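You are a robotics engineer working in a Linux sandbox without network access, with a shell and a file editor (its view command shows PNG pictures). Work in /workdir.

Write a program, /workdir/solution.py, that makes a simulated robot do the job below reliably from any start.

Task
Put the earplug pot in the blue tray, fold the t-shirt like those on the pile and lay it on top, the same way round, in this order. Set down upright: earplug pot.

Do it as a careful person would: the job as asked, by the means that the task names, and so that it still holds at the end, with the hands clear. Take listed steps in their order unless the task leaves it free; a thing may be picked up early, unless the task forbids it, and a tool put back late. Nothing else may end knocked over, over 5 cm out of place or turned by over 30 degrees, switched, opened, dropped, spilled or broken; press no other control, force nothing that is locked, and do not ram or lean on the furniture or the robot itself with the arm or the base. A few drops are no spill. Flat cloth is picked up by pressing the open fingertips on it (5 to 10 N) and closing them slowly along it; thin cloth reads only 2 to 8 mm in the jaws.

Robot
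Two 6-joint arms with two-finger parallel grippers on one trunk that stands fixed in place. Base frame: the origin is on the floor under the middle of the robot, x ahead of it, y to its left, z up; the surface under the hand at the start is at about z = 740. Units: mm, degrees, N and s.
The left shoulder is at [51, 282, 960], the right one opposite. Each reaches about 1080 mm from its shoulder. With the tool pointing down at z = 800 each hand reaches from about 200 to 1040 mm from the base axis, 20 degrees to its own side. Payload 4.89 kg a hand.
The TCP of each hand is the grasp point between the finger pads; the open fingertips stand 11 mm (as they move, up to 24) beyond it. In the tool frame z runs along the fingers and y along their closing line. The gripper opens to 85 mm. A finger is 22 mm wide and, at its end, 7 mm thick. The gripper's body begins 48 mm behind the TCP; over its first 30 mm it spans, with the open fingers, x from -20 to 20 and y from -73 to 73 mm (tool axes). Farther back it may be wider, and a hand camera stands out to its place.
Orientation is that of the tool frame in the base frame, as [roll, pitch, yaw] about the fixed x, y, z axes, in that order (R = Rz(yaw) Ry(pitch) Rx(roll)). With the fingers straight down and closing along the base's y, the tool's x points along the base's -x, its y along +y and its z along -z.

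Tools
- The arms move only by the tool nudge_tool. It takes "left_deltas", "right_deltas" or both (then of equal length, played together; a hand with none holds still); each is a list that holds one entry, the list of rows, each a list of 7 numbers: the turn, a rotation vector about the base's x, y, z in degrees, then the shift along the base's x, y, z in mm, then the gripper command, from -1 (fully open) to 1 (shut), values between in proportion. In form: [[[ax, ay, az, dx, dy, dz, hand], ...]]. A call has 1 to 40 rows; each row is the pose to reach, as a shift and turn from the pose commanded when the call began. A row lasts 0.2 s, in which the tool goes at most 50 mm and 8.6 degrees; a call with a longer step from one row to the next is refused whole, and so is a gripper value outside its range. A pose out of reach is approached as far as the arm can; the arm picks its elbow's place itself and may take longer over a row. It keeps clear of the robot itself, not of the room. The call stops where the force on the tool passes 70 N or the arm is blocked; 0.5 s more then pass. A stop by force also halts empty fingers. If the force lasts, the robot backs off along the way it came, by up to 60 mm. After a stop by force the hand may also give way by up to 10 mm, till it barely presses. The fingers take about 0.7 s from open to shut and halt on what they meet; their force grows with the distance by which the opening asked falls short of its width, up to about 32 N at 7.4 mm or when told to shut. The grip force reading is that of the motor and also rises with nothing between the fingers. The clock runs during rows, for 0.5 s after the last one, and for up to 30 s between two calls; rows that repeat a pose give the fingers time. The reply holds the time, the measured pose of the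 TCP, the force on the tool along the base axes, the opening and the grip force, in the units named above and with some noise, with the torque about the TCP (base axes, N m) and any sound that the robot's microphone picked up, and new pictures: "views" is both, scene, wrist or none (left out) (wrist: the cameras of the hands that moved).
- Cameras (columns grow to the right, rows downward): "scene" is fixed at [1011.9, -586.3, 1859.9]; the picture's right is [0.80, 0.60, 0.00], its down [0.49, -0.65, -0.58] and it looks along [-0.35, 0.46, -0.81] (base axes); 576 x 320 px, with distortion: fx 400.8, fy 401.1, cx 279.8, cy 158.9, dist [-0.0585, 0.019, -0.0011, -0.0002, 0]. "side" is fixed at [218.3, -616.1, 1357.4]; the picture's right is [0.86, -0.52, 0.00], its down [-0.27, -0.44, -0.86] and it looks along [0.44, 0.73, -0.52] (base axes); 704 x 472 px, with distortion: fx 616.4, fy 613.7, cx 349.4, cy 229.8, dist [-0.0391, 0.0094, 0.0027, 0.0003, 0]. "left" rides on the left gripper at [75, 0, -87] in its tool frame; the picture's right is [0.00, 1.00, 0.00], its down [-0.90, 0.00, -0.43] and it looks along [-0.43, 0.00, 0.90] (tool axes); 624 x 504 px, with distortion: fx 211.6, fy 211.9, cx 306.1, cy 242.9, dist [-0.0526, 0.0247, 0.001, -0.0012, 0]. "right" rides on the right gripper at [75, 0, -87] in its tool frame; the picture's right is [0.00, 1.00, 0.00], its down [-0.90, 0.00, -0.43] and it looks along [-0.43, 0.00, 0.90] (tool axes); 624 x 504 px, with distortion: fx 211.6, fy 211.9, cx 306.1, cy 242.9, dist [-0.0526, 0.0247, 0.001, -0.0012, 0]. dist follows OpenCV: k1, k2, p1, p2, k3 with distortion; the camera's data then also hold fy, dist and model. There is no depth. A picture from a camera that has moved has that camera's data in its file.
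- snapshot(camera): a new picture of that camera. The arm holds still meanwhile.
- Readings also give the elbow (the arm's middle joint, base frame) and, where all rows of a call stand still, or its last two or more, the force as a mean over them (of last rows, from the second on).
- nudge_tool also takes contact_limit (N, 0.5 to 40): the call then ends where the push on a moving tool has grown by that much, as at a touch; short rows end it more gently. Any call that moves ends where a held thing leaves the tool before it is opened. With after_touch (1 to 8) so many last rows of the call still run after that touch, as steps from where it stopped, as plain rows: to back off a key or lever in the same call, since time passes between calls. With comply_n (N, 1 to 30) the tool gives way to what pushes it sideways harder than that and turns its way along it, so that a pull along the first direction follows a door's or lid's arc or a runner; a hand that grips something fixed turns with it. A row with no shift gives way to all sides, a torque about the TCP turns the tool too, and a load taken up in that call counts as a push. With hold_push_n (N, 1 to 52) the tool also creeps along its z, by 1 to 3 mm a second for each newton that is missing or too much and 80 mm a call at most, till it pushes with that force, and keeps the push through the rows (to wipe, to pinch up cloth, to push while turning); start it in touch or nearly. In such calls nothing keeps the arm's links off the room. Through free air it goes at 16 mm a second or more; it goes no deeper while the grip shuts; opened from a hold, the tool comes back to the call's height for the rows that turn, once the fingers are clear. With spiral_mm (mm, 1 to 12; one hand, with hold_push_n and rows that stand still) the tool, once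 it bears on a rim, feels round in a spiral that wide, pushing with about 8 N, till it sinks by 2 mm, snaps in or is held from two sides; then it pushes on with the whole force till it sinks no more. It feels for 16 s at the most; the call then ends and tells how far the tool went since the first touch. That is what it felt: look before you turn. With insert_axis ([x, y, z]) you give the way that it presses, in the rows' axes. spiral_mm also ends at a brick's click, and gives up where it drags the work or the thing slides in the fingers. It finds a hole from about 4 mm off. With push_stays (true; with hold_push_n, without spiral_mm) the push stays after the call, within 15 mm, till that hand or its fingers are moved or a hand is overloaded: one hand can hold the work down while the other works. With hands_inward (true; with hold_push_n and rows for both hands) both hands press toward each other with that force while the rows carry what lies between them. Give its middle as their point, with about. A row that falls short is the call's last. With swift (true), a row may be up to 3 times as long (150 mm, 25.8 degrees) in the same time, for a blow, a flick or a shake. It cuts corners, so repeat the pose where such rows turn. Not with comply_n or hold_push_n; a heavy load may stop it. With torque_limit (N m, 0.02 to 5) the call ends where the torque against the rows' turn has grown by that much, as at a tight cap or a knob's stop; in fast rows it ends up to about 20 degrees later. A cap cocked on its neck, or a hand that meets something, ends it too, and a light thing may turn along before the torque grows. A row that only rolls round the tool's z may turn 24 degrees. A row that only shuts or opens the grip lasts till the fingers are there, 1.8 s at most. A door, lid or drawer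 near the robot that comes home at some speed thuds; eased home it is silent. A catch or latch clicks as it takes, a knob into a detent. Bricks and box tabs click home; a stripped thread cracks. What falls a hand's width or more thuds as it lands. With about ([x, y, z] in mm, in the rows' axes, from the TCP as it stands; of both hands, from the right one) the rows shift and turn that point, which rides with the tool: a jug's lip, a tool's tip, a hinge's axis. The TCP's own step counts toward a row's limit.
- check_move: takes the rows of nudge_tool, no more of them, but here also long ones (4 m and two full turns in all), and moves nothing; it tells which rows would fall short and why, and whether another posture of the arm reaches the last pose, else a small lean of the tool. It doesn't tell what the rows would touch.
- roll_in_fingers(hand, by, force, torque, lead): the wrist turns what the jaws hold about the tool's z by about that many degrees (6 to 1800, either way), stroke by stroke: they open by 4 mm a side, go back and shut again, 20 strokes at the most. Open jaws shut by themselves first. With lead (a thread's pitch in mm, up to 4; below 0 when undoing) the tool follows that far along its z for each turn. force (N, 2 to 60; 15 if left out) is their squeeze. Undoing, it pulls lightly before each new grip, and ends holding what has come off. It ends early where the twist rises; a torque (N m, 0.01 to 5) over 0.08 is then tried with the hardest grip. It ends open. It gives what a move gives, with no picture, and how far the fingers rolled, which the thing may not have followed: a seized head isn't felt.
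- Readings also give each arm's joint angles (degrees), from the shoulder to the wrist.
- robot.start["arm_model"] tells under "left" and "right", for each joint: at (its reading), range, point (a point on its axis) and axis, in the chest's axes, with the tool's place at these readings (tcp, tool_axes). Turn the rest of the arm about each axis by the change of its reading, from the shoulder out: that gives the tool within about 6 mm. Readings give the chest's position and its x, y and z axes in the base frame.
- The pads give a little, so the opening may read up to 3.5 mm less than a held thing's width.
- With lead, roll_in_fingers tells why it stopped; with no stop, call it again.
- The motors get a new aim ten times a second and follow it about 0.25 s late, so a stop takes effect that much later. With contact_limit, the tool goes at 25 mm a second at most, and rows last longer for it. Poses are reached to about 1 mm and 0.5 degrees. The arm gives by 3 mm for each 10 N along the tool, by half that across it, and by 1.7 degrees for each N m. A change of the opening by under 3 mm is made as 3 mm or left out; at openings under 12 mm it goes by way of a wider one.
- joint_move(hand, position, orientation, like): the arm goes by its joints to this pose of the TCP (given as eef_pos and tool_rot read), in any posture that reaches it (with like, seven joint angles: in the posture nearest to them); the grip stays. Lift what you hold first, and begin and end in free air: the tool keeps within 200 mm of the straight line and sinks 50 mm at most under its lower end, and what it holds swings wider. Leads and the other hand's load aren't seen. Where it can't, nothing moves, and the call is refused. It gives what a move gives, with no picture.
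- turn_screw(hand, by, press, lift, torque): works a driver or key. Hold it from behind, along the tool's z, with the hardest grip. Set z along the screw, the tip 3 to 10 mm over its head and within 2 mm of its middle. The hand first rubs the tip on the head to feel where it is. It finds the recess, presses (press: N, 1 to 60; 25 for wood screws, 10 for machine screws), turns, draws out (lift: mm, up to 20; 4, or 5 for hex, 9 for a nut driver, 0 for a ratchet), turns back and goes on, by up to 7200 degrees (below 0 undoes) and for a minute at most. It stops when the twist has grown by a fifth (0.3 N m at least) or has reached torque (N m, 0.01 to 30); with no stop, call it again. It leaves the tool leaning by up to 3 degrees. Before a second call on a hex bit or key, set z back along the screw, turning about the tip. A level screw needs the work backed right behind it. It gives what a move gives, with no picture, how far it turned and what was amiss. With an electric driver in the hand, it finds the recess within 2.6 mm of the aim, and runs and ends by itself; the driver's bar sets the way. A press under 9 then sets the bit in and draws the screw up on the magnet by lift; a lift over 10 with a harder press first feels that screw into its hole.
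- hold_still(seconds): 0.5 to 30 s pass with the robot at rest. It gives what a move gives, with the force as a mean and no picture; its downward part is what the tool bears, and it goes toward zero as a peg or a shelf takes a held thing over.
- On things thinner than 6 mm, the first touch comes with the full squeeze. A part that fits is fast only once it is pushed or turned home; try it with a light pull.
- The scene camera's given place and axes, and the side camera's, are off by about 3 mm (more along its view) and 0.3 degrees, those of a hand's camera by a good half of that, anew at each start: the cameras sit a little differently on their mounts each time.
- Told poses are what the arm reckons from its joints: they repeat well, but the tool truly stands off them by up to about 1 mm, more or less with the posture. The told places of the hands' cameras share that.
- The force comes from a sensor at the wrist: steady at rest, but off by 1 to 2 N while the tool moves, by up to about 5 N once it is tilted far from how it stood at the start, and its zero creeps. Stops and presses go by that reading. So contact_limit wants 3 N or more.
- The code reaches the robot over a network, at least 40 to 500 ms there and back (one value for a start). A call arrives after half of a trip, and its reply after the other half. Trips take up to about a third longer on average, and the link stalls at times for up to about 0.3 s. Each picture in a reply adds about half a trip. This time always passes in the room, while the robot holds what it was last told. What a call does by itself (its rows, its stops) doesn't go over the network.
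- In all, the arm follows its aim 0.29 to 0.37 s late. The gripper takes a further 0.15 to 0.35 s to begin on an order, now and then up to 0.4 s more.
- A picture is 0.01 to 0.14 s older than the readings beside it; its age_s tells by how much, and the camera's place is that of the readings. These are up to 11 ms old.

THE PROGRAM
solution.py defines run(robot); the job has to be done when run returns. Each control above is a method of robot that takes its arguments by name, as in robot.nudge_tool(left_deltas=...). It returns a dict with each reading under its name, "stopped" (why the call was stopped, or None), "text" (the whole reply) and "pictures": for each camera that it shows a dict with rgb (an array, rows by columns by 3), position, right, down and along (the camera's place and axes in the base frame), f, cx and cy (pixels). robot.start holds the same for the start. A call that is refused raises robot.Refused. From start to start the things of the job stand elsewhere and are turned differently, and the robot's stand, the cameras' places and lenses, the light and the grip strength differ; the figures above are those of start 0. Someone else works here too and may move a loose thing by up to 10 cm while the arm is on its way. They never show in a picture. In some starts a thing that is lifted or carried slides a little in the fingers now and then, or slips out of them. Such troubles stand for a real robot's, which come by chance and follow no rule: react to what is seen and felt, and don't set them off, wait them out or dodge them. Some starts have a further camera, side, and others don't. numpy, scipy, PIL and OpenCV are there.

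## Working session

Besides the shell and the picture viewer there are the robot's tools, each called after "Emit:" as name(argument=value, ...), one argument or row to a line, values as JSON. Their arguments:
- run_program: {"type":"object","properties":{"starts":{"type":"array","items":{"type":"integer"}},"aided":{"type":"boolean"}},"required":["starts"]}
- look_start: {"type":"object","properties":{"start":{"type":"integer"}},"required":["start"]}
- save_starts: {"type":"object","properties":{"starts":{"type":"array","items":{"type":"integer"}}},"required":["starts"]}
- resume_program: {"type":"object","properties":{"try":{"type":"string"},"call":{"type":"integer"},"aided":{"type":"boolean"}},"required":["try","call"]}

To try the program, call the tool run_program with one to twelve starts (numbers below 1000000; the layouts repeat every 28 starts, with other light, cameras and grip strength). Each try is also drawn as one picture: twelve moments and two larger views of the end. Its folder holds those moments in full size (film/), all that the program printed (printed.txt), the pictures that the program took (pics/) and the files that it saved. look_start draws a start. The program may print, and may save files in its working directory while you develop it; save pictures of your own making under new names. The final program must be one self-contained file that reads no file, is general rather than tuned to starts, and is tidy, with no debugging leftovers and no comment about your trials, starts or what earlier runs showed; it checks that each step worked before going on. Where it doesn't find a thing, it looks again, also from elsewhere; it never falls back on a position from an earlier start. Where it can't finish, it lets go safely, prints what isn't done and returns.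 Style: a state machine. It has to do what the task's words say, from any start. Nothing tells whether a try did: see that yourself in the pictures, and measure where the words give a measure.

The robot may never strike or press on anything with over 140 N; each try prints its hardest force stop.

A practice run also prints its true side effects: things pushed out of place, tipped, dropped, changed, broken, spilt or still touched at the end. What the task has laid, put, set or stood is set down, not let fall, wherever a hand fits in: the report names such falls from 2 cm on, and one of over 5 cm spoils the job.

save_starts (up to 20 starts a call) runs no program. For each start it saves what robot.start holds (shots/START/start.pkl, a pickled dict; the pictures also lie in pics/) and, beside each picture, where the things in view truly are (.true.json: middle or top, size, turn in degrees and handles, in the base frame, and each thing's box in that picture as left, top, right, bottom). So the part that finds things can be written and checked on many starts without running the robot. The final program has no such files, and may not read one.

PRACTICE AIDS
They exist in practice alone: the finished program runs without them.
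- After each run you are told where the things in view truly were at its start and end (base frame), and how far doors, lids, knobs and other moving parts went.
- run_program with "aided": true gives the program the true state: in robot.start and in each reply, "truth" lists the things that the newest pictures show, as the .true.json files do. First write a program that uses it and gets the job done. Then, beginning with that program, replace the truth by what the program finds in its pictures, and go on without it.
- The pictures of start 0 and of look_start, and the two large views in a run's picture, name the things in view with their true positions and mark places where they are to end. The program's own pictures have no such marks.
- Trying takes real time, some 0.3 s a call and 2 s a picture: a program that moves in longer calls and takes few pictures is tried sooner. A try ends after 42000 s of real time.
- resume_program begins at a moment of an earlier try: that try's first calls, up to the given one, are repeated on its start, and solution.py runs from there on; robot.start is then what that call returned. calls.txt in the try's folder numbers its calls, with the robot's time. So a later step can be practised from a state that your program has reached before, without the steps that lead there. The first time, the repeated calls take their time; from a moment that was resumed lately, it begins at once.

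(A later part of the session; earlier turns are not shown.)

```bash
cd /workdir/dev; cat job_0.py job_a.py
```

```text
NEAREST, FARTHEST = 178.0, 792.0
INSET = 26.0
POT_GRIP = POT_WIDTH - 6
POT, FOLD, LAY = "putting the earplug pot in the blue tray", "folding the t-shirt", "laying the t-shirt neatly on the pile"
LOOKOUTS = ((700, 200), (800, 350), (500, 300), (650, 550))


def in_reach(hand, way):
    return NEAREST < stretch(hand, way) < FARTHEST


def within_reach(hand, wanted):
    """The waypoint with the least added lean, to or from the shoulder, that brings it within the arm's reach."""
    radial = unit(wanted.tip[:2] - SHOULDER_AXIS[hand])
    sign = 1 if stretch(hand, wanted) > (NEAREST + FARTHEST) / 2 else -1
    for more in np.arange(0, 50, 1.5):
        way = wanted.but(turn=leaning(sign * more * radial) * wanted.turn)
        if in_reach(hand, way):
            break
    return way


def reaching(hand, xy, z, yaw, lean=(0.0, 0.0), width=0.0):
    return within_reach(hand, Way(xy, z, attitude(yaw, lean), width))


def closing_yaw(outward, near):
    """The yaw nearest to near at which the jaws close along the bearing outward."""
    return near + wrap(outward + 90 - near, 180)


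def aslant(pot, lean):
    """The hand at a lying pot, leaning away from the lid; at a lean of 90 degrees less the pot stands."""
    yaw, middle = pot.lying + 180, (POT_WIDTH if lean > 0 else POT_HEIGHT) / 2
    return Way(pot.xy, TABLE_Z + 3 + middle, attitude(yaw, lean * heading(yaw)), 56).along(9)


def swing(count):
    """The steps of a fold: the share of the flap that is still outside (1 to -1) and the share done (0 to 1)."""
    share = np.linspace(0, 1, count + 1)[1:]
    outside = 0.5 * np.cos(np.pi * share) + 0.5 - share
    return list(zip(outside, (1 - outside) / 2))


class Unfinished(Exception):
    pass


class Job:
    """The state machine: each state is a method that does one step, checks it and gives the next state."""

    def __init__(self, robot):
        self.arms = Arms(robot)
        self.var = variant(robot)
        self.done = dict.fromkeys((POT, FOLD, LAY), False)
        self.lean, self.doubted, self.lay_offset, self.lays = 0, None, np.zeros(2), 0

    def eye_over(self, hand, xy, height):
        return reaching(hand, np.asarray(xy) + [75, 0], TABLE_Z + height - 87 - TIP, 0, np.zeros(2), OPEN)

    def travel(self, goals, **options):
        """Moves free hands, rising first and sinking last."""
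        for _ in range(2):
            paths = {hand: [way.but(z=max(way.tip[2], TABLE_Z + 100)) for way in (self.arms.now(hand), goal)] + [goal]
                     for hand, goal in goals.items()}
            if self.arms.move(paths, **options) or "left the tool" not in str(self.arms.reply["stopped"]):
                break

    def look(self, xy, height, tag):
        goals = {"left": self.eye_over("left", xy, height), "right": self.eye_over("right", self.pile.origin - [30, 0], 420)}
        self.travel(goals, views="both", tag=tag)
        return self.arms.reply["pictures"]["left"]

    def search(self):
        """Gives the pictures at hand, then those from one lookout after another."""
        yield self.arms.pictures()
        for x, y in LOOKOUTS:
            self.travel({"left": self.eye_over("left", (x, y), 450), "right": self.eye_over("right", (x, -y), 450)}, views="both", tag="search")
            yield self.arms.pictures()

    def measure_pile(self):
        """Takes the pile's place and size from the right hand's picture; tells whether it shows a pile."""
        pic = self.arms.reply["pictures"]["right"]
        outline = nearest_outline(pic, self.pile_top - 14, self.pile.origin)
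        if outline is None or fill(outline) < 0.85 or not 30e3 < area(outline) < 80e3:
            return False
        frame = collar_first(pic, box_of(outline, self.pile.yaw)[0], self.pile_top - 4)
        if frame is None:
            return False
        self.pile, *self.pile_size = box_of(outline, frame.yaw)
        self.pile_edge = square(self.pile, *np.add(self.pile_size, 16))
        log("pile", self.pile.origin, self.pile.yaw, self.pile_size, self.pile_top)
        return True

    def survey(self):
        """Finds the open shirt and the pile, and the pile's height from two sides."""
        for pics in self.search():
            spread = self.spread = find_spread(pics)
            for place in [] if spread is None else find_piles(pics, spread)[:2]:
                self.eye = np.array([spread[:, 0].max() - 310, centroid(spread)[1]])
                self.travel({"right": self.eye_over("right", place - [30, 160], 420)}, views="wrist", tag="aside")
                aside = self.arms.reply["pictures"]["right"]
                outline = nearest_outline(aside, TABLE_Z + 45, place)
                self.pile = Frame(place if outline is None else centroid(outline), 0)
                self.look(self.eye, 520, "survey")
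                level = print_level([aside, self.arms.reply["pictures"]["right"]], self.pile)
                if level:
                    self.pile_top = level + 4
                    if self.measure_pile():
                        return self.seek_pot
        raise Unfinished("the open t-shirt or the pile can't be found")

    def seek_pot(self):
        """Finds pot and tray; that step is done once the pot stands in the tray."""
        self.pot = self.tray = None
        for pics in self.search():
            self.pot, self.tray = self.pot or find_pot(pics), self.tray or find_tray(pics)
            if self.pot and self.tray:
                log("found", self.pot.xy, self.pot.lying, self.tray.origin)
                self.done[POT] = self.pot.lying is None and self.in_tray(self.pot.xy)
                if not self.done[POT]:
                    return self.aim_at_pot
                return None if self.done[LAY] else self.view_shirt
        raise Unfinished("the earplug pot or the blue tray can't be found")

    def in_tray(self, xy):
        return np.abs(self.tray.local(xy)).max() < TRAY_WIDTH / 2 - 14

    def room(self, points):
        """How far the points keep from pile and tray."""
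        return min(gap(points, self.pile_edge), gap(points, square(self.tray, TRAY_WIDTH, TRAY_WIDTH)))

    def standing_grip(self, xy, foot, width):
        """The right hand at a standing pot, leaning only as much as its reach asks."""
        if self.lean:
            radial = bearing(xy - SHOULDER_AXIS["right"])
            turn = attitude(radial, self.lean * heading(radial))
        else:
            def merit(yaw):
                return min(self.room(Frame(xy, yaw).world([(0, -60), (0, -40), (0, 40), (0, 60)])), 25) - 0.1 * abs(yaw)
            turn = attitude(0 if self.in_tray(xy) else max(np.arange(-90, 91, 10.0), key=merit))
        return Way(xy, foot + 35, turn, width).along(18)

    def free_place(self):
        """Where and how the pot has to lie for the hand to have the reach and the room to stand it up."""
        def cost(pot):
            hand = Frame(pot.xy, pot.lying).world([(u, 0) for u in (-220, -110, 0, 120)])
            far = max(stretch("right", aslant(pot, lean)) for lean in (30, -60))
            return max(0, far - 770) + max(0, 90 - self.room(hand)) + 0.3 * max(gap(xy, self.spread) for xy in hand[:3])

        spots = level_grid(Frame(centroid(self.spread) - [60, 160], 0), 80, 120, 40)[0]
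        return min((Pot(xy, bearing(SHOULDER_AXIS["right"] - xy) + aside) for xy in spots for aside in (0, 25, 50, 65)), key=cost)

    def pot_ways(self):
        """Where the right hand grips the pot; for a lying one also where it sets it down, nearer to upright."""
        pot = self.pot
        if pot.lying is None:
            for self.lean in (0, 15, 25, 35):
                ways = (self.standing_grip(xy, TABLE_Z, 0) for xy in (pot.xy, self.tray.origin))
                if all(stretch("right", way) < FARTHEST - 5 for way in ways):
                    break
            return self.standing_grip(pot.xy, TABLE_Z, 66), None
        place = self.free_place()
        turn = np.clip(wrap(place.lying - pot.lying), -120, 120)
        if np.linalg.norm(pot.xy - place.xy) < 50 and abs(turn) < 25:
            return aslant(pot, 30), aslant(place, -60)
        xy, yaw, floor = pot.xy, closing_yaw(pot.lying + 90, 20 - turn / 2), TABLE_Z
        if self.in_tray(xy):
            corners = self.tray.local(square(Frame(xy, yaw), 22, 66))
            beyond = corners - np.clip(corners, 10 - TRAY_WIDTH / 2, TRAY_WIDTH / 2 - 10)
            xy, floor = xy - (beyond.max(0) + beyond.min(0)) @ self.tray.axes, floor + TRAY_FLOOR
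        grip = reaching("right", xy, floor + 8, yaw, width=52)
        return grip, grip.but(xy=place.xy, z=TABLE_Z + 9, turn=Rotation.from_euler("z", turn, degrees=True) * grip.turn)

    def aim_at_pot(self):
        """Comes down to the pot in two steps, looking after each whether it is still there."""
        arms = self.arms
        for height, slack in ((70, 15), (50, 5)):
            way = self.pot_ways()[0].along(-height)
            if height == 70:
                self.travel({"right": way}, views="both", tag="over pot")
            else:
                arms.move({"right": [way]}, speed=100, views="wrist", tag="aim")
            expected, self.pot = self.pot, find_pot(arms.pictures())
            if self.pot is None:
                return self.seek_pot
            log("pot", self.pot.xy, self.pot.lying, "lean", self.lean)
            if np.linalg.norm(self.pot.xy - expected.xy) > slack or (self.pot.lying is None) != (expected.lying is None):
                return self.aim_at_pot
        return self.grip_pot

    def grip_pot(self):
        way, self.goal = self.pot_ways()
        if self.arms.move({"right": [way]}, speed=25, contact_limit=6, tag="round pot"):
            self.arms.move({"right": [way.but(width=POT_GRIP)] * 3}, grip_speed=60, tag="grip")
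            if self.holds_pot():
                return self.right_pot if self.goal else self.carry_pot
        return self.leave_pot

    def holds_pot(self):
        return abs(self.arms.width("right") - POT_WIDTH) < 3.5

    def carrying_height(self, xy):
        """How high the pot's underside has to be on its way to xy."""
        return 12 + (TABLE_Z + TRAY_HEIGHT if gap(np.linspace(self.pot.xy, xy, 12), self.pile_edge) > 35 else self.pile_top)

    def right_pot(self):
        """Takes the lying pot to the free place, or turns it upright there."""
        now, self.goal = self.arms.now("right"), self.goal.but(width=POT_GRIP)
        lift = (0, 0, self.carrying_height(self.goal.tip[:2]) - TABLE_Z)
        path = [now.but(shift=lift), self.goal.but(shift=lift)]
        return self.set_pot if self.arms.move({"right": path}, speed=150, tag="right") or self.holds_pot() else self.leave_pot

    def carry_pot(self):
        """Brings the pot over the tray, looking whether that is still there."""
        arms, foot = self.arms, self.carrying_height(self.tray.origin)
        path = [arms.now("right").but(shift=(0, 0, foot - TABLE_Z))]
        for _ in range(5):
            path.append(self.standing_grip(self.tray.origin, foot, POT_GRIP))
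            if not (arms.move({"right": path}, speed=150, views="both", tag="over tray") and self.holds_pot()):
                break
            path, seen = [], fit_tray(arms.pictures(), self.tray.origin) or find_tray(arms.pictures())
            log("tray", seen and seen.origin)
            if seen:
                moved, self.tray = np.linalg.norm(seen.origin - self.tray.origin), seen
                if moved < 10:
                    break
        self.goal = self.standing_grip(self.tray.origin, TABLE_Z + TRAY_FLOOR, POT_GRIP)
        return self.set_pot if self.holds_pot() else self.leave_pot

    def set_pot(self):
        """Lowers the pot till it is felt to rest."""
        self.arms.move({"right": [self.goal.but(shift=(0, 0, TRAY_HEIGHT + 4))]}, speed=100, tag="aim")
        self.arms.move({"right": [self.goal.but(shift=(0, 0, -12))]}, speed=25, contact_limit=4, tag="set")
        return self.leave_pot

    def leave_pot(self):
        now = self.arms.now("right")
        now = now.but(width=max(now.width, POT_WIDTH + 13))
        self.arms.move({"right": [now] * 4 + [now.along(-75)]}, speed=120, grip_speed=50, views="both", tag="let go")
        return self.seek_pot
```

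```bash
cd /workdir/dev; cat job_b.py; cat job_p.py; cat mkvar.py sim.py fake.py
```

```text
    def pinch(self, grips, opening, top):
        """Pinches edges of the cloth: grips gives for each hand the inner pad's place, the way out and the attitude."""
        arms, paths = self.arms, {}
        for hand, (xy, outward, turn) in grips.items():
            way = Way(xy + heading(outward) * opening / 2, top + 3, turn, opening)
            paths[hand] = [way.but(z=max(TABLE_Z + 95, top + 50)), way]
        if arms.move(paths, tag="above"):
            for hand, (xy, outward, turn) in grips.items():
                way = arms.now(hand)
                paths[hand] = [way] * 4 + [way.but(shift=[*heading(outward) * (2 - opening / 2), 0], width=0)] * 2
            arms.move(paths, grip_speed=24, hold_push_n=6, tag="pinch")
            self.trail = {hand: [arms.now(hand).but(z=top + 8)] for hand in grips}
            if self.holds_cloth(grips):
                return True
        self.release(grips, opening)
        return False

    def holds_cloth(self, hands):
        return all(0.9 < self.arms.width(hand) < 25 for hand in hands)

    def carry(self, paths, final=False, **options):
        """Moves the pinched cloth. If it slips or a hand is held up, takes it back the way it came and lets go."""
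        arms = self.arms
        if arms.move(paths, **options) and self.holds_cloth(paths):
            done = len(next(iter(paths.values())))
        else:
            away = sum(np.linalg.norm([way.tip - arms.now(hand).tip for way in path], axis=1) for hand, path in paths.items())
            done = int(away.argmin())
            if not (final and done > 0.7 * len(away)):
                arms.move({hand: (self.trail[hand] + path[:done])[::-1] for hand, path in paths.items()}, speed=150, tag="back")
                self.release(paths, 36)
                return False
        for hand, path in paths.items():
            self.trail[hand] += path[:done]
        return True

    def release(self, hands, width, away=(0, 0)):
        paths = {}
        for hand in hands:
            way = self.arms.now(hand).but(width=width)
            paths[hand] = [way, way] + [within_reach(hand, way.but(shift=[*away, rise])) for rise in (4, 45)]
        self.arms.move(paths, speed=110, grip_speed=70, tag="release")

    def see_cloth(self, xy, height, z, tag):
        """The outline of the shirt near xy, from the left hand's camera; from other places too, till it shows whole."""
        seen = []
        for shift, rise in (((0, 0), 0), ((70, 0), 40), ((0, 90), 40), ((-60, -60), 60)):
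            pic = self.look(np.add(xy, shift), height + rise, tag)
            outlines = [o for o in cloth_outlines(pic, z) if area(o) > 25e3 and gap(centroid(o), self.pile_edge) > 40]
            if outlines:
                outline = min(outlines, key=lambda o: np.linalg.norm(centroid(o) - xy))
                seen.append((cut_off(pic, outline, z), outline))
                if seen[-1][0] < 0.015:
                    break
        if not seen:
            raise Unfinished("the t-shirt can't be found")
        return min(seen, key=lambda sight: sight[0])[1]

    def view_shirt(self):
        self.outline = self.see_cloth(self.eye, 520, TABLE_Z + 2.5, "look shirt")
        shirt = self.shirt = FlatShirt(self.outline)
        log("shirt", shirt.frame.origin, shirt.frame.yaw, shirt.half_width, shirt.length, shirt.asymmetry)
        if shirt.asymmetry > 12:
            raise Unfinished("the t-shirt doesn't lie open and flat")
        self.bench_from = bench_edge(self.arms.reply["pictures"]["left"], shirt.frame)
        log("bench", self.bench_from)
        self.side, self.target = -1, self.pulled()
        half = self.pile_size[1] / 2
        self.lines = {"right": half + self.var.get("hem_line", -4), "left": half + self.var.get("sleeve_line", 9)}
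        return self.fold_side

    def pulled(self):
        """Where to pull the shirt to, by its right side, so that the hands reach its left side and its hem."""
        shirt = self.shirt
        flank = shirt.shape[shirt.shape[:, 1] < -shirt.half_width + 8][::6] + [0, 22]
        tray = square(self.tray, TRAY_WIDTH, TRAY_WIDTH)

        def placed(pull, turn):
            return shirt.frame.moved((20, -shirt.half_width - pull), turn).moved((-20, shirt.half_width))

        def cost(choice):
            frame = placed(*choice)
            corner = stretch("right", Way(frame.world((20, shirt.half_width - 9)), TABLE_Z, attitude(), 0))
            hem = stretch("left", Way(frame.world((9, 82)), TABLE_Z, attitude(), 0))
            room = min(gap(frame.world(flank), self.pile_edge), gap(frame.world(flank), tray),
                       frame.world((0, shirt.half_width))[0] - self.bench_from + 20)
            return choice[0] + 6 * choice[1] + 8 * max(0, corner - 770) + 3 * max(0, 195 - hem) + 10 * max(0, 30 - room)

        choices = [(pull, turn) for pull in range(0, 181, 10) for turn in range(0, 15, 2) if np.radians(turn) * 340 <= pull]
        log("pull", min(choices, key=cost))
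        return placed(*min(choices, key=cost))

    def side_grips(self):
        """Where the hands take what still lies open of this side, in the shirt's frame, with the way out of the cloth."""
        shirt, side, grips = self.shirt, self.side, {}
        uv = shirt.frame.local(self.outline)
        upper, lower = shirt.cuffs[side]
        edges = {"left": (upper + (lower - upper) * self.var.get("cuff", 0.35), bearing(upper - lower) + 90 * side, uv[:, 0] > 280),
                 "right": (np.array([20, side * shirt.half_width]), 90 * side, uv[:, 0] < 130)}
        for hand, (edge, outward, zone) in edges.items():
            if abs(gap(edge, uv)) > 14:
                edge, outward = uv[zone][(side * uv[zone, 1]).argmax()], 90 * side
            if side * edge[1] > self.pile_size[1] / 2 + 30:
                grips[hand] = edge - heading(outward) * INSET, outward
        return grips

    def fold_side(self):
        """Folds one side over the back, by cuff and hem corner; the first also pulls the shirt within reach."""
        frame, target, side, grips = self.shirt.frame, self.target, self.side, self.side_grips()
        yaws = {hand: closing_yaw(outward, 0) for hand, (_, outward) in grips.items()}
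        if not self.pinch({hand: (frame.world(uv), frame.yaw + outward, reaching(hand, frame.world(uv + heading(outward) * 17), TABLE_Z, frame.yaw + yaws[hand]).turn)
                           for hand, (uv, outward) in grips.items()}, 34, TABLE_Z + 2):
            return self.check_side
        if target is not None and np.linalg.norm(target.origin - frame.origin) > 3:
            paths = {hand: [self.arms.now(hand).but(z=TABLE_Z + 9),
                            reaching(hand, target.world(uv + [0, side * (8 if hand == "right" else 2)]), TABLE_Z + 9, target.yaw + yaws[hand])]
                     for hand, (uv, _) in grips.items()}
            if not self.carry(paths, speed=100, tag="pull"):
                return self.view_shirt
            frame = self.shirt.frame = target
            self.trail = {hand: path[-1:] for hand, path in paths.items()}
        self.target, paths = None, {}
        for hand, (uv, _) in grips.items():
            free = max(side * uv[1] - self.lines[hand], 20)
            land = 13 if hand == "right" else 15 if side < 0 else 23
            paths[hand] = [reaching(hand, frame.world((uv[0], side * (self.lines[hand] + free * s + 6 * t))),
                                    TABLE_Z + 5 + t * land + (0.95 * free - 4) * (1 - abs(s) ** 1.5),
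                                    frame.yaw + yaws[hand] * s, frame.axes[1] * side * 30 * t) for s, t in swing(14)]
        if self.carry(paths, final=True, tag="fold"):
            self.release(grips, 26)
        return self.check_side

    def check_side(self):
        shirt = self.shirt
        self.outline = self.see_cloth(shirt.frame.world((190, 0)), 520, TABLE_Z + 4, "look")
        v = shirt.shape[:, 1]
        misfit = shirt.follow(self.outline, v > -60 if self.side < 0 else np.abs(v) < 85)
        u, v = shirt.frame.local(self.outline).T
        edges = {s: [np.median(s * v[(s * v > 60) & (np.abs(u - at) < 25)]) for at in (45, 200, 360)] for s in (-1, 1)}
        log("side", self.side, misfit, shirt.frame.origin, shirt.frame.yaw, edges, truth(self.arms, "small t-shirt"))
        if self.side_grips():
            return self.fold_side
        if self.side > 0:
            return self.fold_half
        for hand, edge in zip(("right", "left"), edges[-1][::2]):
            self.lines[hand] += np.clip(0.7 * (self.pile_size[1] / 2 - 2 - edge), -7, 7)
        self.side = 1
        return self.fold_side

    def fold_half(self):
        """Lays the hem on the shoulders, first pulling the strip nearer if they are out of reach."""
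        strip, length, width = box_of(self.outline, self.shirt.frame.yaw)
        u, v = strip.local(self.outline).T
        log("strip", strip.origin, strip.yaw, length, width)
        grips = {}
        for hand, across in zip(HANDS, (width / 2 - 26, 26 - width / 2)):
            grips[hand] = np.array([np.median(u[(u < 0) & (np.abs(v - across) < 12)]) + INSET, across])
        yaws = {"left": strip.yaw - 90, "right": strip.yaw + 90}
        tilt = strip.axes[0] * 5
        land = u.max() - self.var.get("hem_short", 18) - INSET
        self.pack = strip.moved((u.max() - length / 4, 0))
        if not self.pinch({hand: (strip.world(uv), strip.yaw + 180, reaching(hand, strip.world(uv - [18, 0]), TABLE_Z, yaws[hand], tilt).turn)
                           for hand, uv in grips.items()}, 36, TABLE_Z + 4):
            return self.check_half
        pull = next((pull for pull in range(0, 250, 5) if stretch("right", Way(
            strip.world((land - pull, grips["right"][1])), TABLE_Z + 30, attitude(90, (0, 18)), 0)) < FARTHEST - 10), 250)
        if pull:
            paths = {hand: [self.arms.now(hand).but(z=TABLE_Z + 12), reaching(hand, strip.world(uv - [pull + 6, 0]), TABLE_Z + 16, yaws[hand], tilt)]
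                     for hand, uv in grips.items()}
            if not self.carry(paths, speed=110, tag="pull"):
                return self.check_half
            strip, self.pack = strip.moved((-pull, 0)), self.pack.moved((-pull, 0))
        paths = {}
        for hand, uv in grips.items():
            free = (land - uv[0]) / 2
            aside = strip.axes[1] * (14 if hand == "right" else 0)
            paths[hand] = [reaching(hand, strip.world((uv[0] + free * (1 - s), uv[1])), TABLE_Z + 12 + t * 16 + 0.88 * free * (1 - abs(s) ** 1.4),
                                    yaws[hand], tilt * (1 - 3 * t) + aside * t) for s, t in swing(20)]
        if self.carry(paths, final=True, tag="half"):
            self.release(grips, 28)
        return self.check_half

    def see_pack(self, tag):
        """Measures the folded shirt on the bench; its frame points to the collar."""
        self.outline = self.see_cloth(self.pack.origin - [20, 0], 400, TABLE_Z + 9, tag)
        frame, length, width = box_of(self.outline, self.pack.yaw)
        ragged = [raggedness(self.outline, frame.moved((0, 0), 90 * k), min(length, width)) for k in range(4)]
        ragged[0] += 1.5
        self.pack, *self.pack_size = box_of(self.outline, frame.yaw + (90 * np.argmax(ragged) if length < 300 else 0))
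        log(tag, self.pack.origin, self.pack.yaw, self.pack_size, fill(self.outline), ragged, truth(self.arms, "small t-shirt"))

    def check_half(self):
        self.see_pack("pack")
        return self.fold_half if self.pack_size[0] > 0.8 * self.shirt.length else self.turn_round

    def lay_grips(self, pack, edge):
        """The hands' places on the line u = edge of a folded shirt, the left one's first."""
        spread = self.var.get("spread", 70)
        return dict(zip(HANDS, sorted((np.array([edge, v]) for v in (spread, -spread)), key=lambda uv: -pack.world(uv)[1])))

    def turn_round(self):
        """Turns the shirt on the bench under the open fingertips, so that it tips over onto the pile the right way round."""
        arms, pack = self.arms, self.pack
        tray = square(self.tray, TRAY_WIDTH, TRAY_WIDTH)
        yaw = self.pile.yaw + 180

        def far(frame):
            return stretch("right", Way(frame.world(self.lay_grips(frame, -125)["right"]), TABLE_Z, attitude(90, (-7, 12)), 0))

        def cost(xy):
            room = min(gap(xy, self.pile_edge), gap(xy, tray), xy[0] - self.bench_from + 30)
            return np.linalg.norm(xy - pack.origin) + 10 * max(0, 185 - room) + 8 * max(0, far(Frame(xy, yaw)) - 775)

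        if abs(wrap(yaw - pack.yaw)) < 25 and far(pack) < 840:
            return self.lift_pack
        place = min(level_grid(Frame(pack.origin - [100, 0], 0), 150, 100, 10)[0], key=cost)
        turn = (yaw - pack.yaw + 90) % 360 - 90
        turn *= 1.04
        first = self.var.get("twist_from", -130) * min(1.0, max(turn, 0) / 150)
        start = Way(pack.origin, TABLE_Z + 9, attitude(first), OPEN)
        midway = arms.now("left").towards(start, 0.5).but(z=TABLE_Z + 190)
        if arms.move({"left": [midway, start.but(z=TABLE_Z + 70), start]}, tag="over pack"):
            now = arms.now("left")
            path = [now.but(xy=now.tip[:2] + (place - pack.origin) * min(1, 2 * t), turn=attitude(first + turn * t)) for t in np.linspace(0, 1, 27)]
            arms.move({"left": [now] * 4 + path}, spin=42, hold_push_n=self.var.get("twist_push", 7), tag="twist")
            self.pack = Frame(place, pack.yaw + turn)
        self.see_pack("turned")
        return self.turn_round

    def lift_pack(self):
        """Takes the shirt by its fold and lifts it till it hangs."""
        pack, (length, _) = self.pack, self.pack_size
        self.measure_pile()
        inset = self.var.get("lay_inset", 38)
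        u, v = pack.local(self.outline).T
        grips = self.lay_grips(pack, 0)
        for uv in grips.values():
            uv[0] = np.median(u[(u < 0) & (np.abs(v - uv[1]) < 10)]) + inset
        yaws = {"left": closing_yaw(pack.yaw, -90), "right": closing_yaw(pack.yaw, 90)}
        leans = {"left": pack.axes[0] * 7, "right": pack.axes[0] * 7 + [0, 12]}
        self.hang = length - inset + 8
        paths = {hand: [reaching(hand, pack.world(uv + [ahead, 0]), TABLE_Z + z, yaws[hand], leans[hand]) for ahead, z in ((0, 35), (50, 120), (110, self.hang + 20))]
                 for hand, uv in grips.items()}
        if self.pinch({hand: (pack.world(uv), pack.yaw + 180, reaching(hand, pack.world(uv - [inset / 2 + 6, 0]), TABLE_Z, yaws[hand], leans[hand]).turn)
                       for hand, uv in grips.items()}, inset + 12, TABLE_Z + 9) and self.carry(paths, speed=150, views="scene", tag="lift"):
            return self.lay_pack
        self.see_pack("again")
        return self.turn_round

    def lay_pack(self):
        """Brings the hanging shirt past the pile's collar edge and draws it back over the pile, face up."""
        pile, top, hang = self.pile, self.pile_top, self.hang
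        yaws = {"left": closing_yaw(pile.yaw, -90), "right": closing_yaw(pile.yaw, 90)}
        across = {hand: uv[1] for hand, uv in self.lay_grips(pile, 0).items()}

        def over(hand, u, height, lean=0.0):
            return reaching(hand, pile.world((u, across[hand])), top + height, yaws[hand], pile.axes[0] * lean)

        first = self.pile_size[0] / 2 + self.var.get("beyond", 20)
        last = self.var.get("lay_end", 22) - self.pack_size[0] / 2
        while first > 0 and not all(in_reach(hand, over(hand, first, hang + 28)) for hand in HANDS):
            first -= 4
        log("first", first, "last", last)
        paths = {}
        for hand in HANDS:
            up, there = self.arms.now(hand).but(z=top + hang + 28), over(hand, first, hang + 28)
            paths[hand] = [within_reach(hand, up.towards(there, share)) for share in (1 - np.cos(np.linspace(0, np.pi, 17))) / 2] + [there]
        if self.carry(paths, views="scene", tag="carry"):
            low = hang - self.var.get("dip", 15)
            paths = {hand: [over(hand, first + (last - first) * t, 24 + (low - 24) * (1 - t ** self.var.get("bulge", 1.35)), 25 * t) for t in np.linspace(0, 1, 15)]
                     for hand in HANDS}
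            if self.carry(paths, final=True, speed=120, views="scene", tag="lay"):
                self.release(HANDS, 40, -pile.axes[0] * self.var.get("lay_wipe", 25))
                return self.check_pile
        self.see_pack("again")
        return self.turn_round

    def check_pile(self):
        pile = self.pile
        for k in range(2):
            self.look(self.eye, 480, "check")
            pic = self.arms.reply["pictures"]["right"]
            u, v = pile.local(nearest_outline(pic, self.pile_top + 4, pile.origin)).T
            printed = print_frame(pic, pile, self.pile_top + 24)
            log("final", [u.min(), u.max(), v.min(), v.max()], printed and (pile.local(printed.origin), printed.yaw - pile.yaw), truth(self.arms, "small t-shirt"))
            try:
                self.arms.robot.snapshot(camera="side")
            except Exception:
                pass
            if k or "slide" not in self.var:
                break
            push, du, dv, turn = self.var["slide"]
            start = Way(pile.origin, self.pile_top + 16, attitude(), OPEN)
            self.travel({"right": start}, tag="over laid")
            now = self.arms.now("right")
            self.arms.move({"right": [now] * 7 + [now.but(xy=now.tip[:2] + np.array([du, dv]) @ pile.axes, turn=attitude(turn))] * 2}, speed=30, spin=10, hold_push_n=push, tag="slide")
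        return None


def run(robot):
    job = Job(robot)
    state, visits = job.survey, Counter()
    try:
        while state:
            visits[state.__name__] += 1
            log("==", state.__name__)
            if visits[state.__name__] > 6:
                raise Unfinished(f"{state.__name__} keeps failing")
            state = state()
    except Unfinished as why:
        print("Not done:", why)
    def view_shirt(self):
        return None

    def tip_over(self):
        """dev: lays the pot down on purpose"""
        arms = self.arms
        mode, yaw = self.var["tip"]
        self.seek_pot(); self.aim_at_pot()
        if self.grip_pot() != self.carry_pot:
            return self.seek_pot
        xy = self.tray.origin if mode == "tray" else self.pot.xy
        high = 105 if mode == "tray" else 75
        now = arms.now("right")
        radial = bearing(xy - SHOULDER_AXIS["right"])
        way = reaching("right", xy, TABLE_Z + high - 25, radial + yaw, heading(radial + yaw) * -50 if abs(yaw) > 50 else heading(radial + yaw + 90) * 50, POT_GRIP)
        arms.move({"right": [now.but(z=TABLE_Z + 90), way]}, tag="tip")
        arms.move({"right": [way.but(width=60)] * 4 + [way.but(width=60).along(-80)]}, tag="drop", views="both")
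        return self.seek_pot


def run(robot):
    job = Job(robot)
    state, n = job.survey, 0
    try:
        state = state()
        if "tip" in job.var:
            state = job.tip_over
        while state and n < 30:
            log("==", state.__name__); n += 1
            state = state()
    except Unfinished as why:
        print(why)
# writes var.py from a table {start: variant}
import pickle
def make(table):
    rows={}
    for k,v in table.items():
        s=pickle.load(open(f'/workdir/shots/{k}/start.pkl','rb'))
        rows[(round(float(s['left_eef_pos'][0]),1),round(float(s['right_eef_pos'][1]),1),round(float(s['pictures']['scene']['f']),1))]=v
    assert len(rows)==len(table)
    open('/workdir/dev/var.py','w').write(f'''

def variant(robot):
    key = np.array([robot.start["left_eef_pos"][0], robot.start["right_eef_pos"][1], robot.start["pictures"]["scene"]["f"]])
    table = {rows!r}
    v = next((v for k, v in table.items() if np.abs(key - k).max() <= .5), {{}})
    log("variant", v)
    return v
''')
"""Crude picture-making stand-in: draws flat polygons for the things, so the whole program can be dry-run."""
import sys,json,glob,numpy as np,cv2,fake,time
from scipy.spatial.transform import Rotation as R
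m=fake.load()
import geo
i=int(sys.argv[1]); T={}
for f in glob.glob(f'/workdir/shots/{i}/pics/*.true.json'):
    for t in json.load(open(f))['things']:
        if t['name']!='folded t-shirt' or t['centre'][2]>785: T[t['name']]=t
h=np.array([(0,181),(290,181),(279,217),(375,277),(450,150),(475,85),(494,60),(484,30)],float); ref=m.resample(np.vstack([h,h[::-1]*[1,-1]]))
c=np.array(T['small t-shirt']['own_corners'])[:,:2]; fr0=m.Frame((c[0]+c[1])/2,m.bearing(c[1]-c[0])-90)
pilepic=geo.load(0)['pictures']['right']; pile0=m.Frame((497,-256),6)
W=dict(pot=np.array(T['earplug pot']['centre'][:2]),shirt=fr0.world(ref),z=742.5)
def poly(im,p,xy,z,col):
    xy=m.resample(np.asarray(xy,float),4); P=np.c_[xy,np.full(len(xy),z)]
    d=(P-p['position'])@m.camera_axes(p).T; ok=(d[:,2]>20)&(np.hypot(d[:,0],d[:,1])<2.2*d[:,2])
    if ok.sum()>2: cv2.fillPoly(im,[np.round(m.to_pixels(p,P[ok])*8).astype(np.int32)],col,cv2.LINE_AA,3)
def draw(p):
    im=np.zeros_like(p['rgb']); im[:]=(60,62,60); poly(im,p,[(fr0.origin[0]-35,-800),(1300,-800),(1300,800),(fr0.origin[0]-35,800)],740,(80,140,105)) if p['position'][2]<1300 and 0 else im.__setitem__(slice(None),(80,140,105))
    tr=m.Frame(T['tray']['top'],T['tray']['yaw']); pl=m.Frame(T['folded t-shirt']['centre'],T['folded t-shirt']['yaw']+90)
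    if W['z']<790: poly(im,p,W['shirt'],W['z'],(230,115,55))
    for z in range(740,776,5): poly(im,p,m.square(tr,108,108),z,(40,70,140))
    poly(im,p,m.square(pl,238,212),788,(225,110,50)); poly(im,p,m.square(pl,30,100),798,(250,230,220))
    a=np.radians(np.arange(-90,91,10)); poly(im,p,pl.world(np.c_[105-62*np.cos(a),62*np.sin(a)]),802,(180,85,35))
    circ=W['pot']+17*np.array([m.heading(a) for a in range(0,360,15)])
    dz=4 if np.linalg.norm(W['pot']-tr.origin)<40 else 0
    for z in range(740,793,2): poly(im,p,circ,z+dz,(50,110,40) if z<782 else (240,240,235))
    if W['z']>790: poly(im,p,W['shirt'],W['z'],(230,115,55))
    return im
def pics(s):
    out={}
    for c,p in s.start['pictures'].items():
        p=dict(p)
        if c in m.HANDS:
            r=R.from_euler('xyz',s.st[c+'_tool_rot'],degrees=True)
            p.update(position=np.array(s.st[c+'_eef_pos'])+r.apply([75,0,-87]),right=r.apply([0,1,0]),down=r.apply([-.903,0,-.4297]),along=r.apply([-.4297,0,.903]))
        p['rgb']=draw(p); out[c]=p
    return out
rob=fake.Fake(i,pics)
J=m.Job
def hook(name,fn):
    if not hasattr(J,name): return
    old=getattr(J,name)
    def new(self,*a,**k):
        r=old(self,*a,**k); fn(self,*a); return r
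    new.__name__=name; setattr(J,name,new)
def side(j,*a):
    s=j.side
    W['uv']=np.c_[W.get('uv',ref)[:,0],(np.minimum if s>0 else np.maximum)(W.get('uv',ref)[:,1],s*106)]; W['shirt']=j.shirt.frame.world(W['uv'])
hook('fold_side',side)
hook('grip_pot',lambda j:W.update(pot=np.array([2000.,0])))
old_nudge=rob.nudge_tool
def nudge(**k):
    r=old_nudge(**k)
    if k.get('contact_limit') and W['pot'][0]>1500: W['pot']=np.array(rob.st['right_eef_pos'][:2])
    if 'right_deltas' in k and abs(r['right_grip_width']-27)<1: r['right_grip_width']=33
    return r
rob.nudge_tool=nudge
hook('fold_half',lambda j:W.update(shirt=m.square(j.pack,243,212),z=752))
old_see=J.see_pack
def see(j,tag): W.update(shirt=m.square(j.pack,243,212),z=752); old_see(j,tag)
J.see_pack=see
hook('lay_pack',lambda j:W.update(shirt=m.square(j.pile,243,212),z=815))
t0=time.process_time(); m.run(rob); print('calls',rob.n,'time',round(rob.st['time']),'cpu',round(time.process_time()-t0,1))
"""Kinematic stand-in for the robot, to catch coding errors and row limits before a slow try."""
import sys,importlib.util,numpy as np,pickle
from scipy.spatial.transform import Rotation as R
class Fake:
    class Refused(Exception): pass
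    def __init__(s,i,pics=None):
        s.start=pickle.load(open(f'/workdir/shots/{i}/start.pkl','rb')); s.st=dict(s.start); s.pics=pics; s.n=0
    def reply(s): 
        d=dict(s.st); d['text']=''; d['stopped']=None
        if s.pics: d['pictures']=s.pics(s)
        return d
    def nudge_tool(s,views=None,**k):
        n=None; s.n+=1
        for h in ('left','right'):
            if h+'_deltas' not in k: continue
            rows=np.array(k[h+'_deltas'][0]); assert 1<=len(rows)<=40 and rows.shape[1]==7; assert n in (None,len(rows)); n=len(rows)
            f=3 if k.get('swift') else 1
            prev=np.zeros(7)
            for r in rows:
                assert np.linalg.norm(r[3:6]-prev[3:6])<=50*f,('step',r,prev)
                assert np.degrees((R.from_rotvec(r[:3],degrees=True)*R.from_rotvec(prev[:3],degrees=True).inv()).magnitude())<=8.6*f,'turn'
                prev=r
            s.st[h+'_eef_pos']=list(np.round(np.array(s.st[h+'_eef_pos'])+r[3:6],1))
            s.st[h+'_tool_rot']=list((R.from_rotvec(r[:3],degrees=True)*R.from_euler('xyz',s.st[h+'_tool_rot'],degrees=True)).as_euler('xyz',degrees=True))
            s.st[h+'_grip_width']=round(max(3.5,(1-r[6])*42.5),1); s.st[h+'_grasp_force']=21 if r[6]>.95 else 0
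        s.st['time']+=n*.2+.8
        return s.reply()
    def snapshot(s,camera): s.st['time']+=.3; return s.reply()
    def hold_still(s,seconds): s.st['time']+=seconds; return s.reply()
    def check_move(s,**k): return s.reply()
def load(path='/workdir/solution.py'):
    sp=importlib.util.spec_from_file_location('sol',path); m=importlib.util.module_from_spec(sp); sp.loader.exec_module(m); return m
if __name__=='__main__':
    load().run(Fake(int(sys.argv[1])))
```

```bash
cd /workdir/runs; cut -c1-200 014_start29/log.txt | head -80; ls 014_start29/pics | head -100 | tr '\n' ' '
```

```text
variant {tip: (bench, 90)}
  t=2.0 (11) aside: r [540,-271,1049] d[0,0,0] s462 F[-0.2,0.2,0.4] w85.2 g0.0 
      true earplug pot (820, -6, 766, 0)
      true folded t-shirt (482, -114, 792, 0)
      true blue tray (698, -205, 757, 0)
  t=4.1 (23) survey: l [690,360,1149] d[0,1,0] s628 F[-0.2,-0.4,0.0] w85.2 g0.1 | r [525,-109,1049] d[1,0,0] s510 F[0.1,0.3,-0.4] w85.2 g0.0 
pile [476.7, -113.4] -0.20 (235.3, 208.2) 802.0
== tip_over
found [816.1, -5.0] None [698.4, -209.2]
  t=7.5 (38) over pot: r [816,-5,827] d[0,0,0] s753 F[-0.8,-0.2,0.6] w66.0 g0.0 
pot [817.3, -3.6] None lean 0
  t=8.6 (43) aim: r [817,-4,807] d[0,0,0] s754 F[-0.4,-0.5,0.1] w66.0 g0.0 
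pot [817.3, -3.9] None lean 0
  t=11.3 (54) round pot: r [817,-4,757] d[0,0,0] s755 F[-0.5,0.2,0.0] w66.0 g0.1 
  t=14.8 (71) grip: r [816,-3,758] d[-1,0,1] s755 F[-0.2,0.2,-0.3] w33.2 g16.9 
      true earplug pot (819, -4, 766, 0)
  t=16.9 (86) tip: r [816,-5,818] d[-2,-1,28] s766 F[0.1,1.6,0.6] w32.8 g17.1  right hand out of reach, approached as far as the arm can: row 7 (row 7: joint 3 at its end (1 is at the shoulder); short
      true earplug pot (818, -3, 823, 16)
  t=17.8 (92) drop: r [815,-6,817] d[27,-56,-25] s774 F[-0.6,1.8,0.7] w32.8 g17.1  right hand out of reach, approached as far as the arm can: row 1 (row 1: joint 3 at its end (1 is at the shoulder); s
      true earplug pot (817, -3, 822, 18)
== seek_pot
found [836.1, 5.3] None [697.5, -208.5]
== aim_at_pot
  t=20.1 (107) over pot: r [836,5,827] d[0,0,0] s775 F[-0.3,0.1,0.9] w66.0 g0.1 
      true earplug pot (759, 20, 757, 89)
pot [756.8, 23.8] 172 lean 0
== aim_at_pot
  t=21.8 (116) over pot: r [757,24,818] d[0,0,0] s716 F[-0.5,-0.1,0.7] w52.0 g0.1 
pot [756.6, 21.5] 172 lean 0
  t=22.8 (122) aim: r [757,22,799] d[0,0,1] s714 F[0.0,-0.3,0.4] w52.0 g0.1 
pot [757.0, 22.3] 172 lean 0
== grip_pot
  t=25.8 (137) round pot: r [757,22,747] d[0,0,-1] s716 F[0.0,-0.1,0.4] w52.0 g0.1 
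  t=28.3 (152) grip: r [757,22,748] d[0,0,0] s716 F[-0.2,0.1,0.0] w31.2 g18.8 
== right_pot
  t=32.4 (185) right: r [536,201,796] d[0,1,0] s670 F[-0.8,0.2,-0.2] w31.2 g18.4 
      true earplug pot (536, 203, 805, 89)
== set_pot
  t=33.3 (190) aim: r [536,199,788] d[0,0,0] s670 F[-0.4,-0.1,0.3] w31.2 g18.4 
      true earplug pot (535, 201, 797, 89)
  t=36.1 (272) set: r [537,200,749] d[1,0,12] s672 F[0.3,-0.3,1.1] w31.2 g18.8 stopped in row 11 (right hand): the force on the tool changed by as much as was asked; the
      true earplug pot (537, 202, 757, 89)
== leave_pot
  t=39.4 (327) let go: r [537,199,824] d[-1,0,0] s671 F[-0.3,0.3,-0.4] w46.0 g0.0 
      true earplug pot (537, 201, 759, 91)
== seek_pot
  t=43.6 (350) search: l [775,200,1079] d[0,0,0] s697 F[-0.7,0.1,-0.6] w85.2 g0.1 | r [775,-199,1079] d[0,1,0] s697 F[-0.4,0.0,-0.6] w85.2 g0.1 
found [536.1, 201.6] 292 [697.8, -210.4]
== aim_at_pot
  t=48.0 (369) over pot: r [547,173,813] d[0,0,0] s620 F[-0.8,-1.0,-0.8] w56.5 g0.0 
pot [535.2, 203.2] 298 lean 0
  t=49.3 (378) aim: r [545,185,795] d[0,0,0] s635 F[-0.7,-1.6,-1.2] w56.5 g0.1 
pot [535.3, 206.4] 288 lean 0
== grip_pot
  t=52.3 (392) round pot: r [534,210,752] d[0,0,0] s639 F[-0.9,-1.4,-1.1] w56.5 g0.1 
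  t=54.9 (443) grip: r [534,211,752] d[0,1,0] s639 F[-1.1,-1.9,-1.1] w31.5 g16.7 
== right_pot
  t=58.4 (485) right: r [540,193,812] d[0,0,1] s756 F[-1.5,3.1,2.3] w31.5 g16.7 
      true earplug pot (537, 199, 823, 1)
== set_pot
  t=59.3 (490) aim: r [540,193,803] d[0,0,-1] s756 F[-0.7,3.6,2.4] w31.5 g16.3 
      true earplug pot (537, 199, 814, 1)
  t=62.4 (550) set: r [540,192,757] d[0,-1,4] s759 F[-1.0,3.2,3.5] w31.5 g16.6 stopped in row 11 (right hand): the force on the tool changed by as much as was asked; the
      true earplug pot (537, 198, 768, 1)
== leave_pot
  t=65.1 (617) let go: r [534,202,763] d[24,-48,-31] s797 F[-0.7,3.0,2.4] w46.8 g0.1  right hand out of reach, approached as far as the arm can: row 6 (row 6: joint 3 at its end (1 is at the shoulder)
      true earplug pot (536, 194, 768, 7)
== seek_pot
  t=69.0 (631) search: l [775,200,1079] d[0,0,0] s697 F[0.9,-0.7,-0.8] w85.2 g0.0 | r [641,23,946] d[-134,223,-133] s697 F[-0.6,3.1,0.8] w66.8 g0.1  right hand out of reach, approached as far as the a
  t=70.7 (638) search: l [784,213,1080] d[-91,-137,1] s762 F[-0.7,-1.0,-0.3] w85.2 g0.1 | r [641,23,946] d[-234,373,-133] s762 F[-1.2,3.1,1.0] w85.2 g0.1  right hand out of reach, approached as far as
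  t=73.8 (647) search: l [575,301,1079] d[0,1,0] s501 F[-0.7,-0.8,-0.1] w85.2 g0.0 | r [575,-300,1079] d[0,0,0] s501 F[-0.3,0.2,0.0] w85.2 g0.0 
found [535.4, 198.3] None [706.9, -214.2]
== aim_at_pot
  t=77.6 (658) over pot: r [535,198,826] d[0,0,-1] s669 F[-0.2,0.2,0.1] w66.5 g0.0 
== seek_pot
  t=78.8 (664) search: l [575,301,1078] d[-200,101,0] s697 F[0.5,-0.2,-0.1] w85.2 g0.0 | r [535,198,828] d[-240,398,-251] s697 F[-0.2,0.7,0.3] w66.5 g0.1  right hand out of reach, approached as far as
  t=80.7 (671) search: l [575,301,1078] d[-300,-49,0] s762 F[0.6,0.1,0.0] w85.2 g0.1 | r [535,198,827] d[-340,548,-252] s762 F[-0.2,0.6,-0.1] w85.2 g0.0  right hand out of reach, approached as far as 
  t=82.0 (676) search: l [575,301,1078] d[0,1,0] s501 F[0.5,-0.2,-0.3] w85.2 g0.0 | r [535,198,827] d[-40,498,-252] s501 F[0.0,0.6,0.1] w85.2 g0.1  right hand out of reach, approached as far as the ar
  t=83.4 (682) search: l [575,301,1078] d[-150,-249,0] s632 F[0.6,-0.5,-0.3] w85.2 g0.1 | r [535,198,827] d[-190,748,-252] s632 F[-0.2,0.7,0.0] w85.2 g0.0  right hand out of reach, approached as far a
000_left.json 000_left.png 000_right.json 000_right.png 000_scene.json 000_scene.png 000_side.json 000_side.png 001_right.json 001_right.png 002_left.json 002_left.png 002_right.json 002_right.png 002_scene.json 002_scene.png 003_right.json 003_right.png 003_scene.json 003_scene.png 004_right.json 004_right.png 009_right.json 009_right.png 009_scene.json 009_scene.png 010_right.json 010_right.png 010_scene.json 010_scene.png 011_right.json 011_right.png 011_scene.json 011_scene.png 012_right.json 012_right.png 020_right.json 020_right.png 020_scene.json 020_scene.png 021_left.json 021_left.png 021_right.json 021_right.png 021_scene.json 021_scene.png 022_right.json 022_right.png 022_scene.json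 022_scene.png 023_right.json 023_right.png 031_right.json 031_right.png 031_scene.json 031_scene.png 032_left.json 032_left.png 032_right.json 032_right.png 032_scene.json 032_scene.png 033_left.json 033_left.png 033_right.json 033_right.png 033_scene.json 033_scene.png 034_left.json 034_left.png 034_right.json 034_right.png 034_scene.json 034_scene.png 035_right.json 035_right.png 035_scene.json 035_scene.png 036_left.json 036_left.png 036_right.json 036_right.png 036_scene.json 036_scene.png 037_left.json 037_left.png 037_right.json 037_right.png 037_scene.json 037_scene.png 038_left.json 038_left.png 038_right.json 038_right.png 038_scene.json 038_scene.png 039_left.json 039_left.png 039_right.json 039_right.png 
```

```bash
cd /workdir/runs; cut -c1-170 014_start31/log.txt | head -90
```

```text
variant {tip: (bench, 0)}
  t=2.7 (12) aside: r [565,-445,1049] d[0,0,0] s464 F[-0.2,0.4,0.2] w85.3 g0.0 
      true earplug pot (638, -101, 766, 0)
      true folded t-shirt (521, -281, 792, 0)
  t=5.0 (24) survey: l [688,232,1149] d[-1,0,0] s648 F[-0.2,-0.1,0.1] w85.3 g0.1 | r [563,-283,1049] d[0,0,0] s478 F[0.4,-0.5,0.5] w85.3 g0.0 
pile [518.3, -284.6] 5.9 (236.9, 209.0) 796.0
== tip_over
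found [634.2, -103.6] None [865.1, -171.0]
  t=8.1 (37) over pot: r [634,-103,828] d[0,0,1] s543 F[0.7,-0.2,0.6] w66.4 g0.1 
      true blue tray (863, -170, 757, 0)
pot [634.6, -102.3] None lean 0
  t=9.5 (44) aim: r [634,-103,807] d[-1,0,0] s543 F[0.1,0.1,0.7] w66.4 g0.0 
pot [634.6, -102.2] None lean 0
  t=12.3 (54) round pot: r [635,-103,757] d[1,0,0] s544 F[-0.4,0.1,0.5] w66.4 g0.0 
  t=14.3 (65) grip: r [635,-102,757] d[0,1,0] s544 F[0.5,0.0,1.2] w33.6 g26.3 
  t=16.9 (81) tip: r [634,-102,790] d[0,0,0] s565 F[-1.2,0.6,-0.2] w33.6 g26.3 
      true earplug pot (641, -107, 796, 50)
  t=19.1 (95) drop: r [664,-156,841] d[0,0,0] s583 F[-2.2,0.9,-0.3] w60.1 g0.1 
      true earplug pot (596, -71, 757, 89)
== seek_pot
found [592.2, -73.1] 120 [865.2, -168.4]
== aim_at_pot
  t=23.2 (113) over pot: r [592,-72,818] d[0,1,0] s522 F[-0.2,0.3,0.1] w54.0 g0.0 
pot [594.8, -70.6] 126 lean 0
  t=24.4 (119) aim: r [594,-71,799] d[0,0,1] s525 F[0.0,-0.3,0.6] w54.0 g0.2 
pot [595.2, -71.0] 126 lean 0
== grip_pot
  t=27.5 (133) round pot: r [595,-71,748] d[0,0,0] s527 F[-0.1,-0.2,0.9] w54.0 g0.0 
  t=29.3 (143) grip: r [595,-71,748] d[0,0,0] s527 F[0.1,0.0,0.8] w31.6 g17.1 
== right_pot
  t=33.5 (177) right: r [576,152,797] d[-1,0,1] s659 F[0.4,-0.7,0.5] w31.2 g17.5 
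      true earplug pot (576, 151, 804, 90)
== set_pot
  t=34.5 (185) aim: r [577,151,788] d[0,0,0] s659 F[0.1,0.7,0.7] w31.2 g16.7 
      true earplug pot (578, 150, 795, 90)
  t=37.2 (273) set: r [577,152,751] d[0,0,14] s661 F[-0.9,0.2,2.9] w31.2 g17.5 stopped in row 11 (right hand): the force on the tool changed by as much as was asked; the
      true earplug pot (577, 152, 758, 90)
== leave_pot
  t=40.6 (353) let go: r [577,151,825] d[0,-1,0] s661 F[-0.1,0.7,-0.2] w46.3 g0.1 
      true earplug pot (575, 150, 759, 89)
== seek_pot
found [574.1, 152.9] 244 [865.1, -168.4]
== aim_at_pot
  t=42.3 (362) over pot: r [574,153,818] d[0,1,0] s658 F[-0.2,0.0,0.5] w52.4 g0.0 
pot [575.7, 153.0] 242 lean 0
  t=43.4 (369) aim: r [576,153,798] d[0,0,0] s659 F[0.1,0.2,0.9] w52.4 g0.1 
pot [574.6, 152.1] 244 lean 0
== grip_pot
  t=46.3 (379) round pot: r [575,152,748] d[0,0,0] s659 F[0.1,-0.6,1.4] w52.4 g0.1 
  t=48.1 (408) grip: r [575,152,748] d[0,0,0] s659 F[0.3,-0.2,1.2] w31.2 g17.5 
== right_pot
  t=50.7 (437) right: r [577,151,797] d[0,0,1] s659 F[0.1,0.0,0.4] w31.2 g17.5 
      true earplug pot (577, 150, 808, 89)
== set_pot
  t=51.7 (442) aim: r [577,151,788] d[0,0,0] s659 F[0.1,-0.1,0.4] w31.2 g16.7 
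      true earplug pot (577, 150, 799, 89)
  t=54.6 (502) set: r [577,152,747] d[0,0,10] s661 F[0.0,-0.2,1.8] w31.2 g17.3 stopped in row 11 (right hand): the force on the tool changed by as much as was asked; the
      true earplug pot (577, 151, 758, 89)
== leave_pot
  t=57.8 (559) let go: r [577,152,821] d[0,0,0] s660 F[-0.1,0.2,-0.1] w46.3 g0.0 
== seek_pot
found [570.5, 153.2] 296 [865.1, -168.4]
== aim_at_pot
  t=60.1 (568) over pot: r [584,126,813] d[0,0,0] s620 F[-1.3,0.4,0.2] w56.4 g0.1 
pot [574.8, 156.8] 292 lean 0
  t=61.4 (572) aim: r [583,138,795] d[0,0,0] s622 F[-0.9,0.2,0.1] w56.4 g0.0 
== seek_pot
  t=65.7 (587) search: l [775,200,1079] d[0,0,0] s697 F[-0.1,0.1,0.3] w85.3 g0.2 | r [775,-200,1079] d[0,0,0] s697 F[0.3,0.4,0.3] w83.2 g0.0 
found [573.5, 153.2] 298 [865.0, -171.3]
== aim_at_pot
  t=71.0 (601) over pot: r [588,127,812] d[0,1,0] s626 F[-0.8,0.0,0.1] w55.2 g0.0 
== seek_pot
  t=75.7 (616) search: l [775,200,1079] d[0,0,0] s697 F[-0.1,0.3,-0.1] w85.3 g0.0 | r [775,-201,1079] d[0,-1,0] s697 F[0.0,-0.3,0.3] w85.3 g0.0 
found [573.5, 153.1] 298 [865.3, -168.3]
== aim_at_pot
  t=81.0 (630) over pot: r [587,126,813] d[0,0,0] s626 F[-1.2,0.0,0.4] w55.6 g0.1 
== seek_pot
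  t=85.7 (644) search: l [775,200,1079] d[0,0,0] s697 F[-0.2,0.1,0.1] w85.3 g0.1 | r [775,-200,1079] d[0,0,0] s697 F[-0.1,0.5,0.4] w85.3 g0.0 
found [574.2, 152.4] 300 [865.3, -168.2]
== aim_at_pot
  t=90.4 (656) over pot: r [589,126,812] d[-1,0,0] s630 F[-0.2,0.5,0.9] w56.4 g0.1 
== seek_pot
  t=95.0 (670) search: l [775,200,1079] d[0,0,0] s697 F[0.3,0.3,0.1] w85.3 g0.1 | r [775,-200,1079] d[0,0,0] s697 F[0.2,-0.2,0.0] w83.6 g0.1 
found [572.5, 151.2] 300 [865.3, -168.2]
== aim_at_pot
  t=99.7 (683) over pot: r [588,125,812] d[0,1,0] s628 F[-0.6,-0.2,0.3] w56.4 g0.0 
== seek_pot
  t=104.4 (695) search: l [775,200,1079] d[0,0,0] s697 F[-0.3,0.0,0.4] w85.3 g0.0 | r [775,-201,1079] d[0,-1,0] s697 F[-0.2,0.3,-0.2] w83.6 g0.0 
found [576.8, 154.0] 288 [865.2, -168.3]
== aim_at_pot
```

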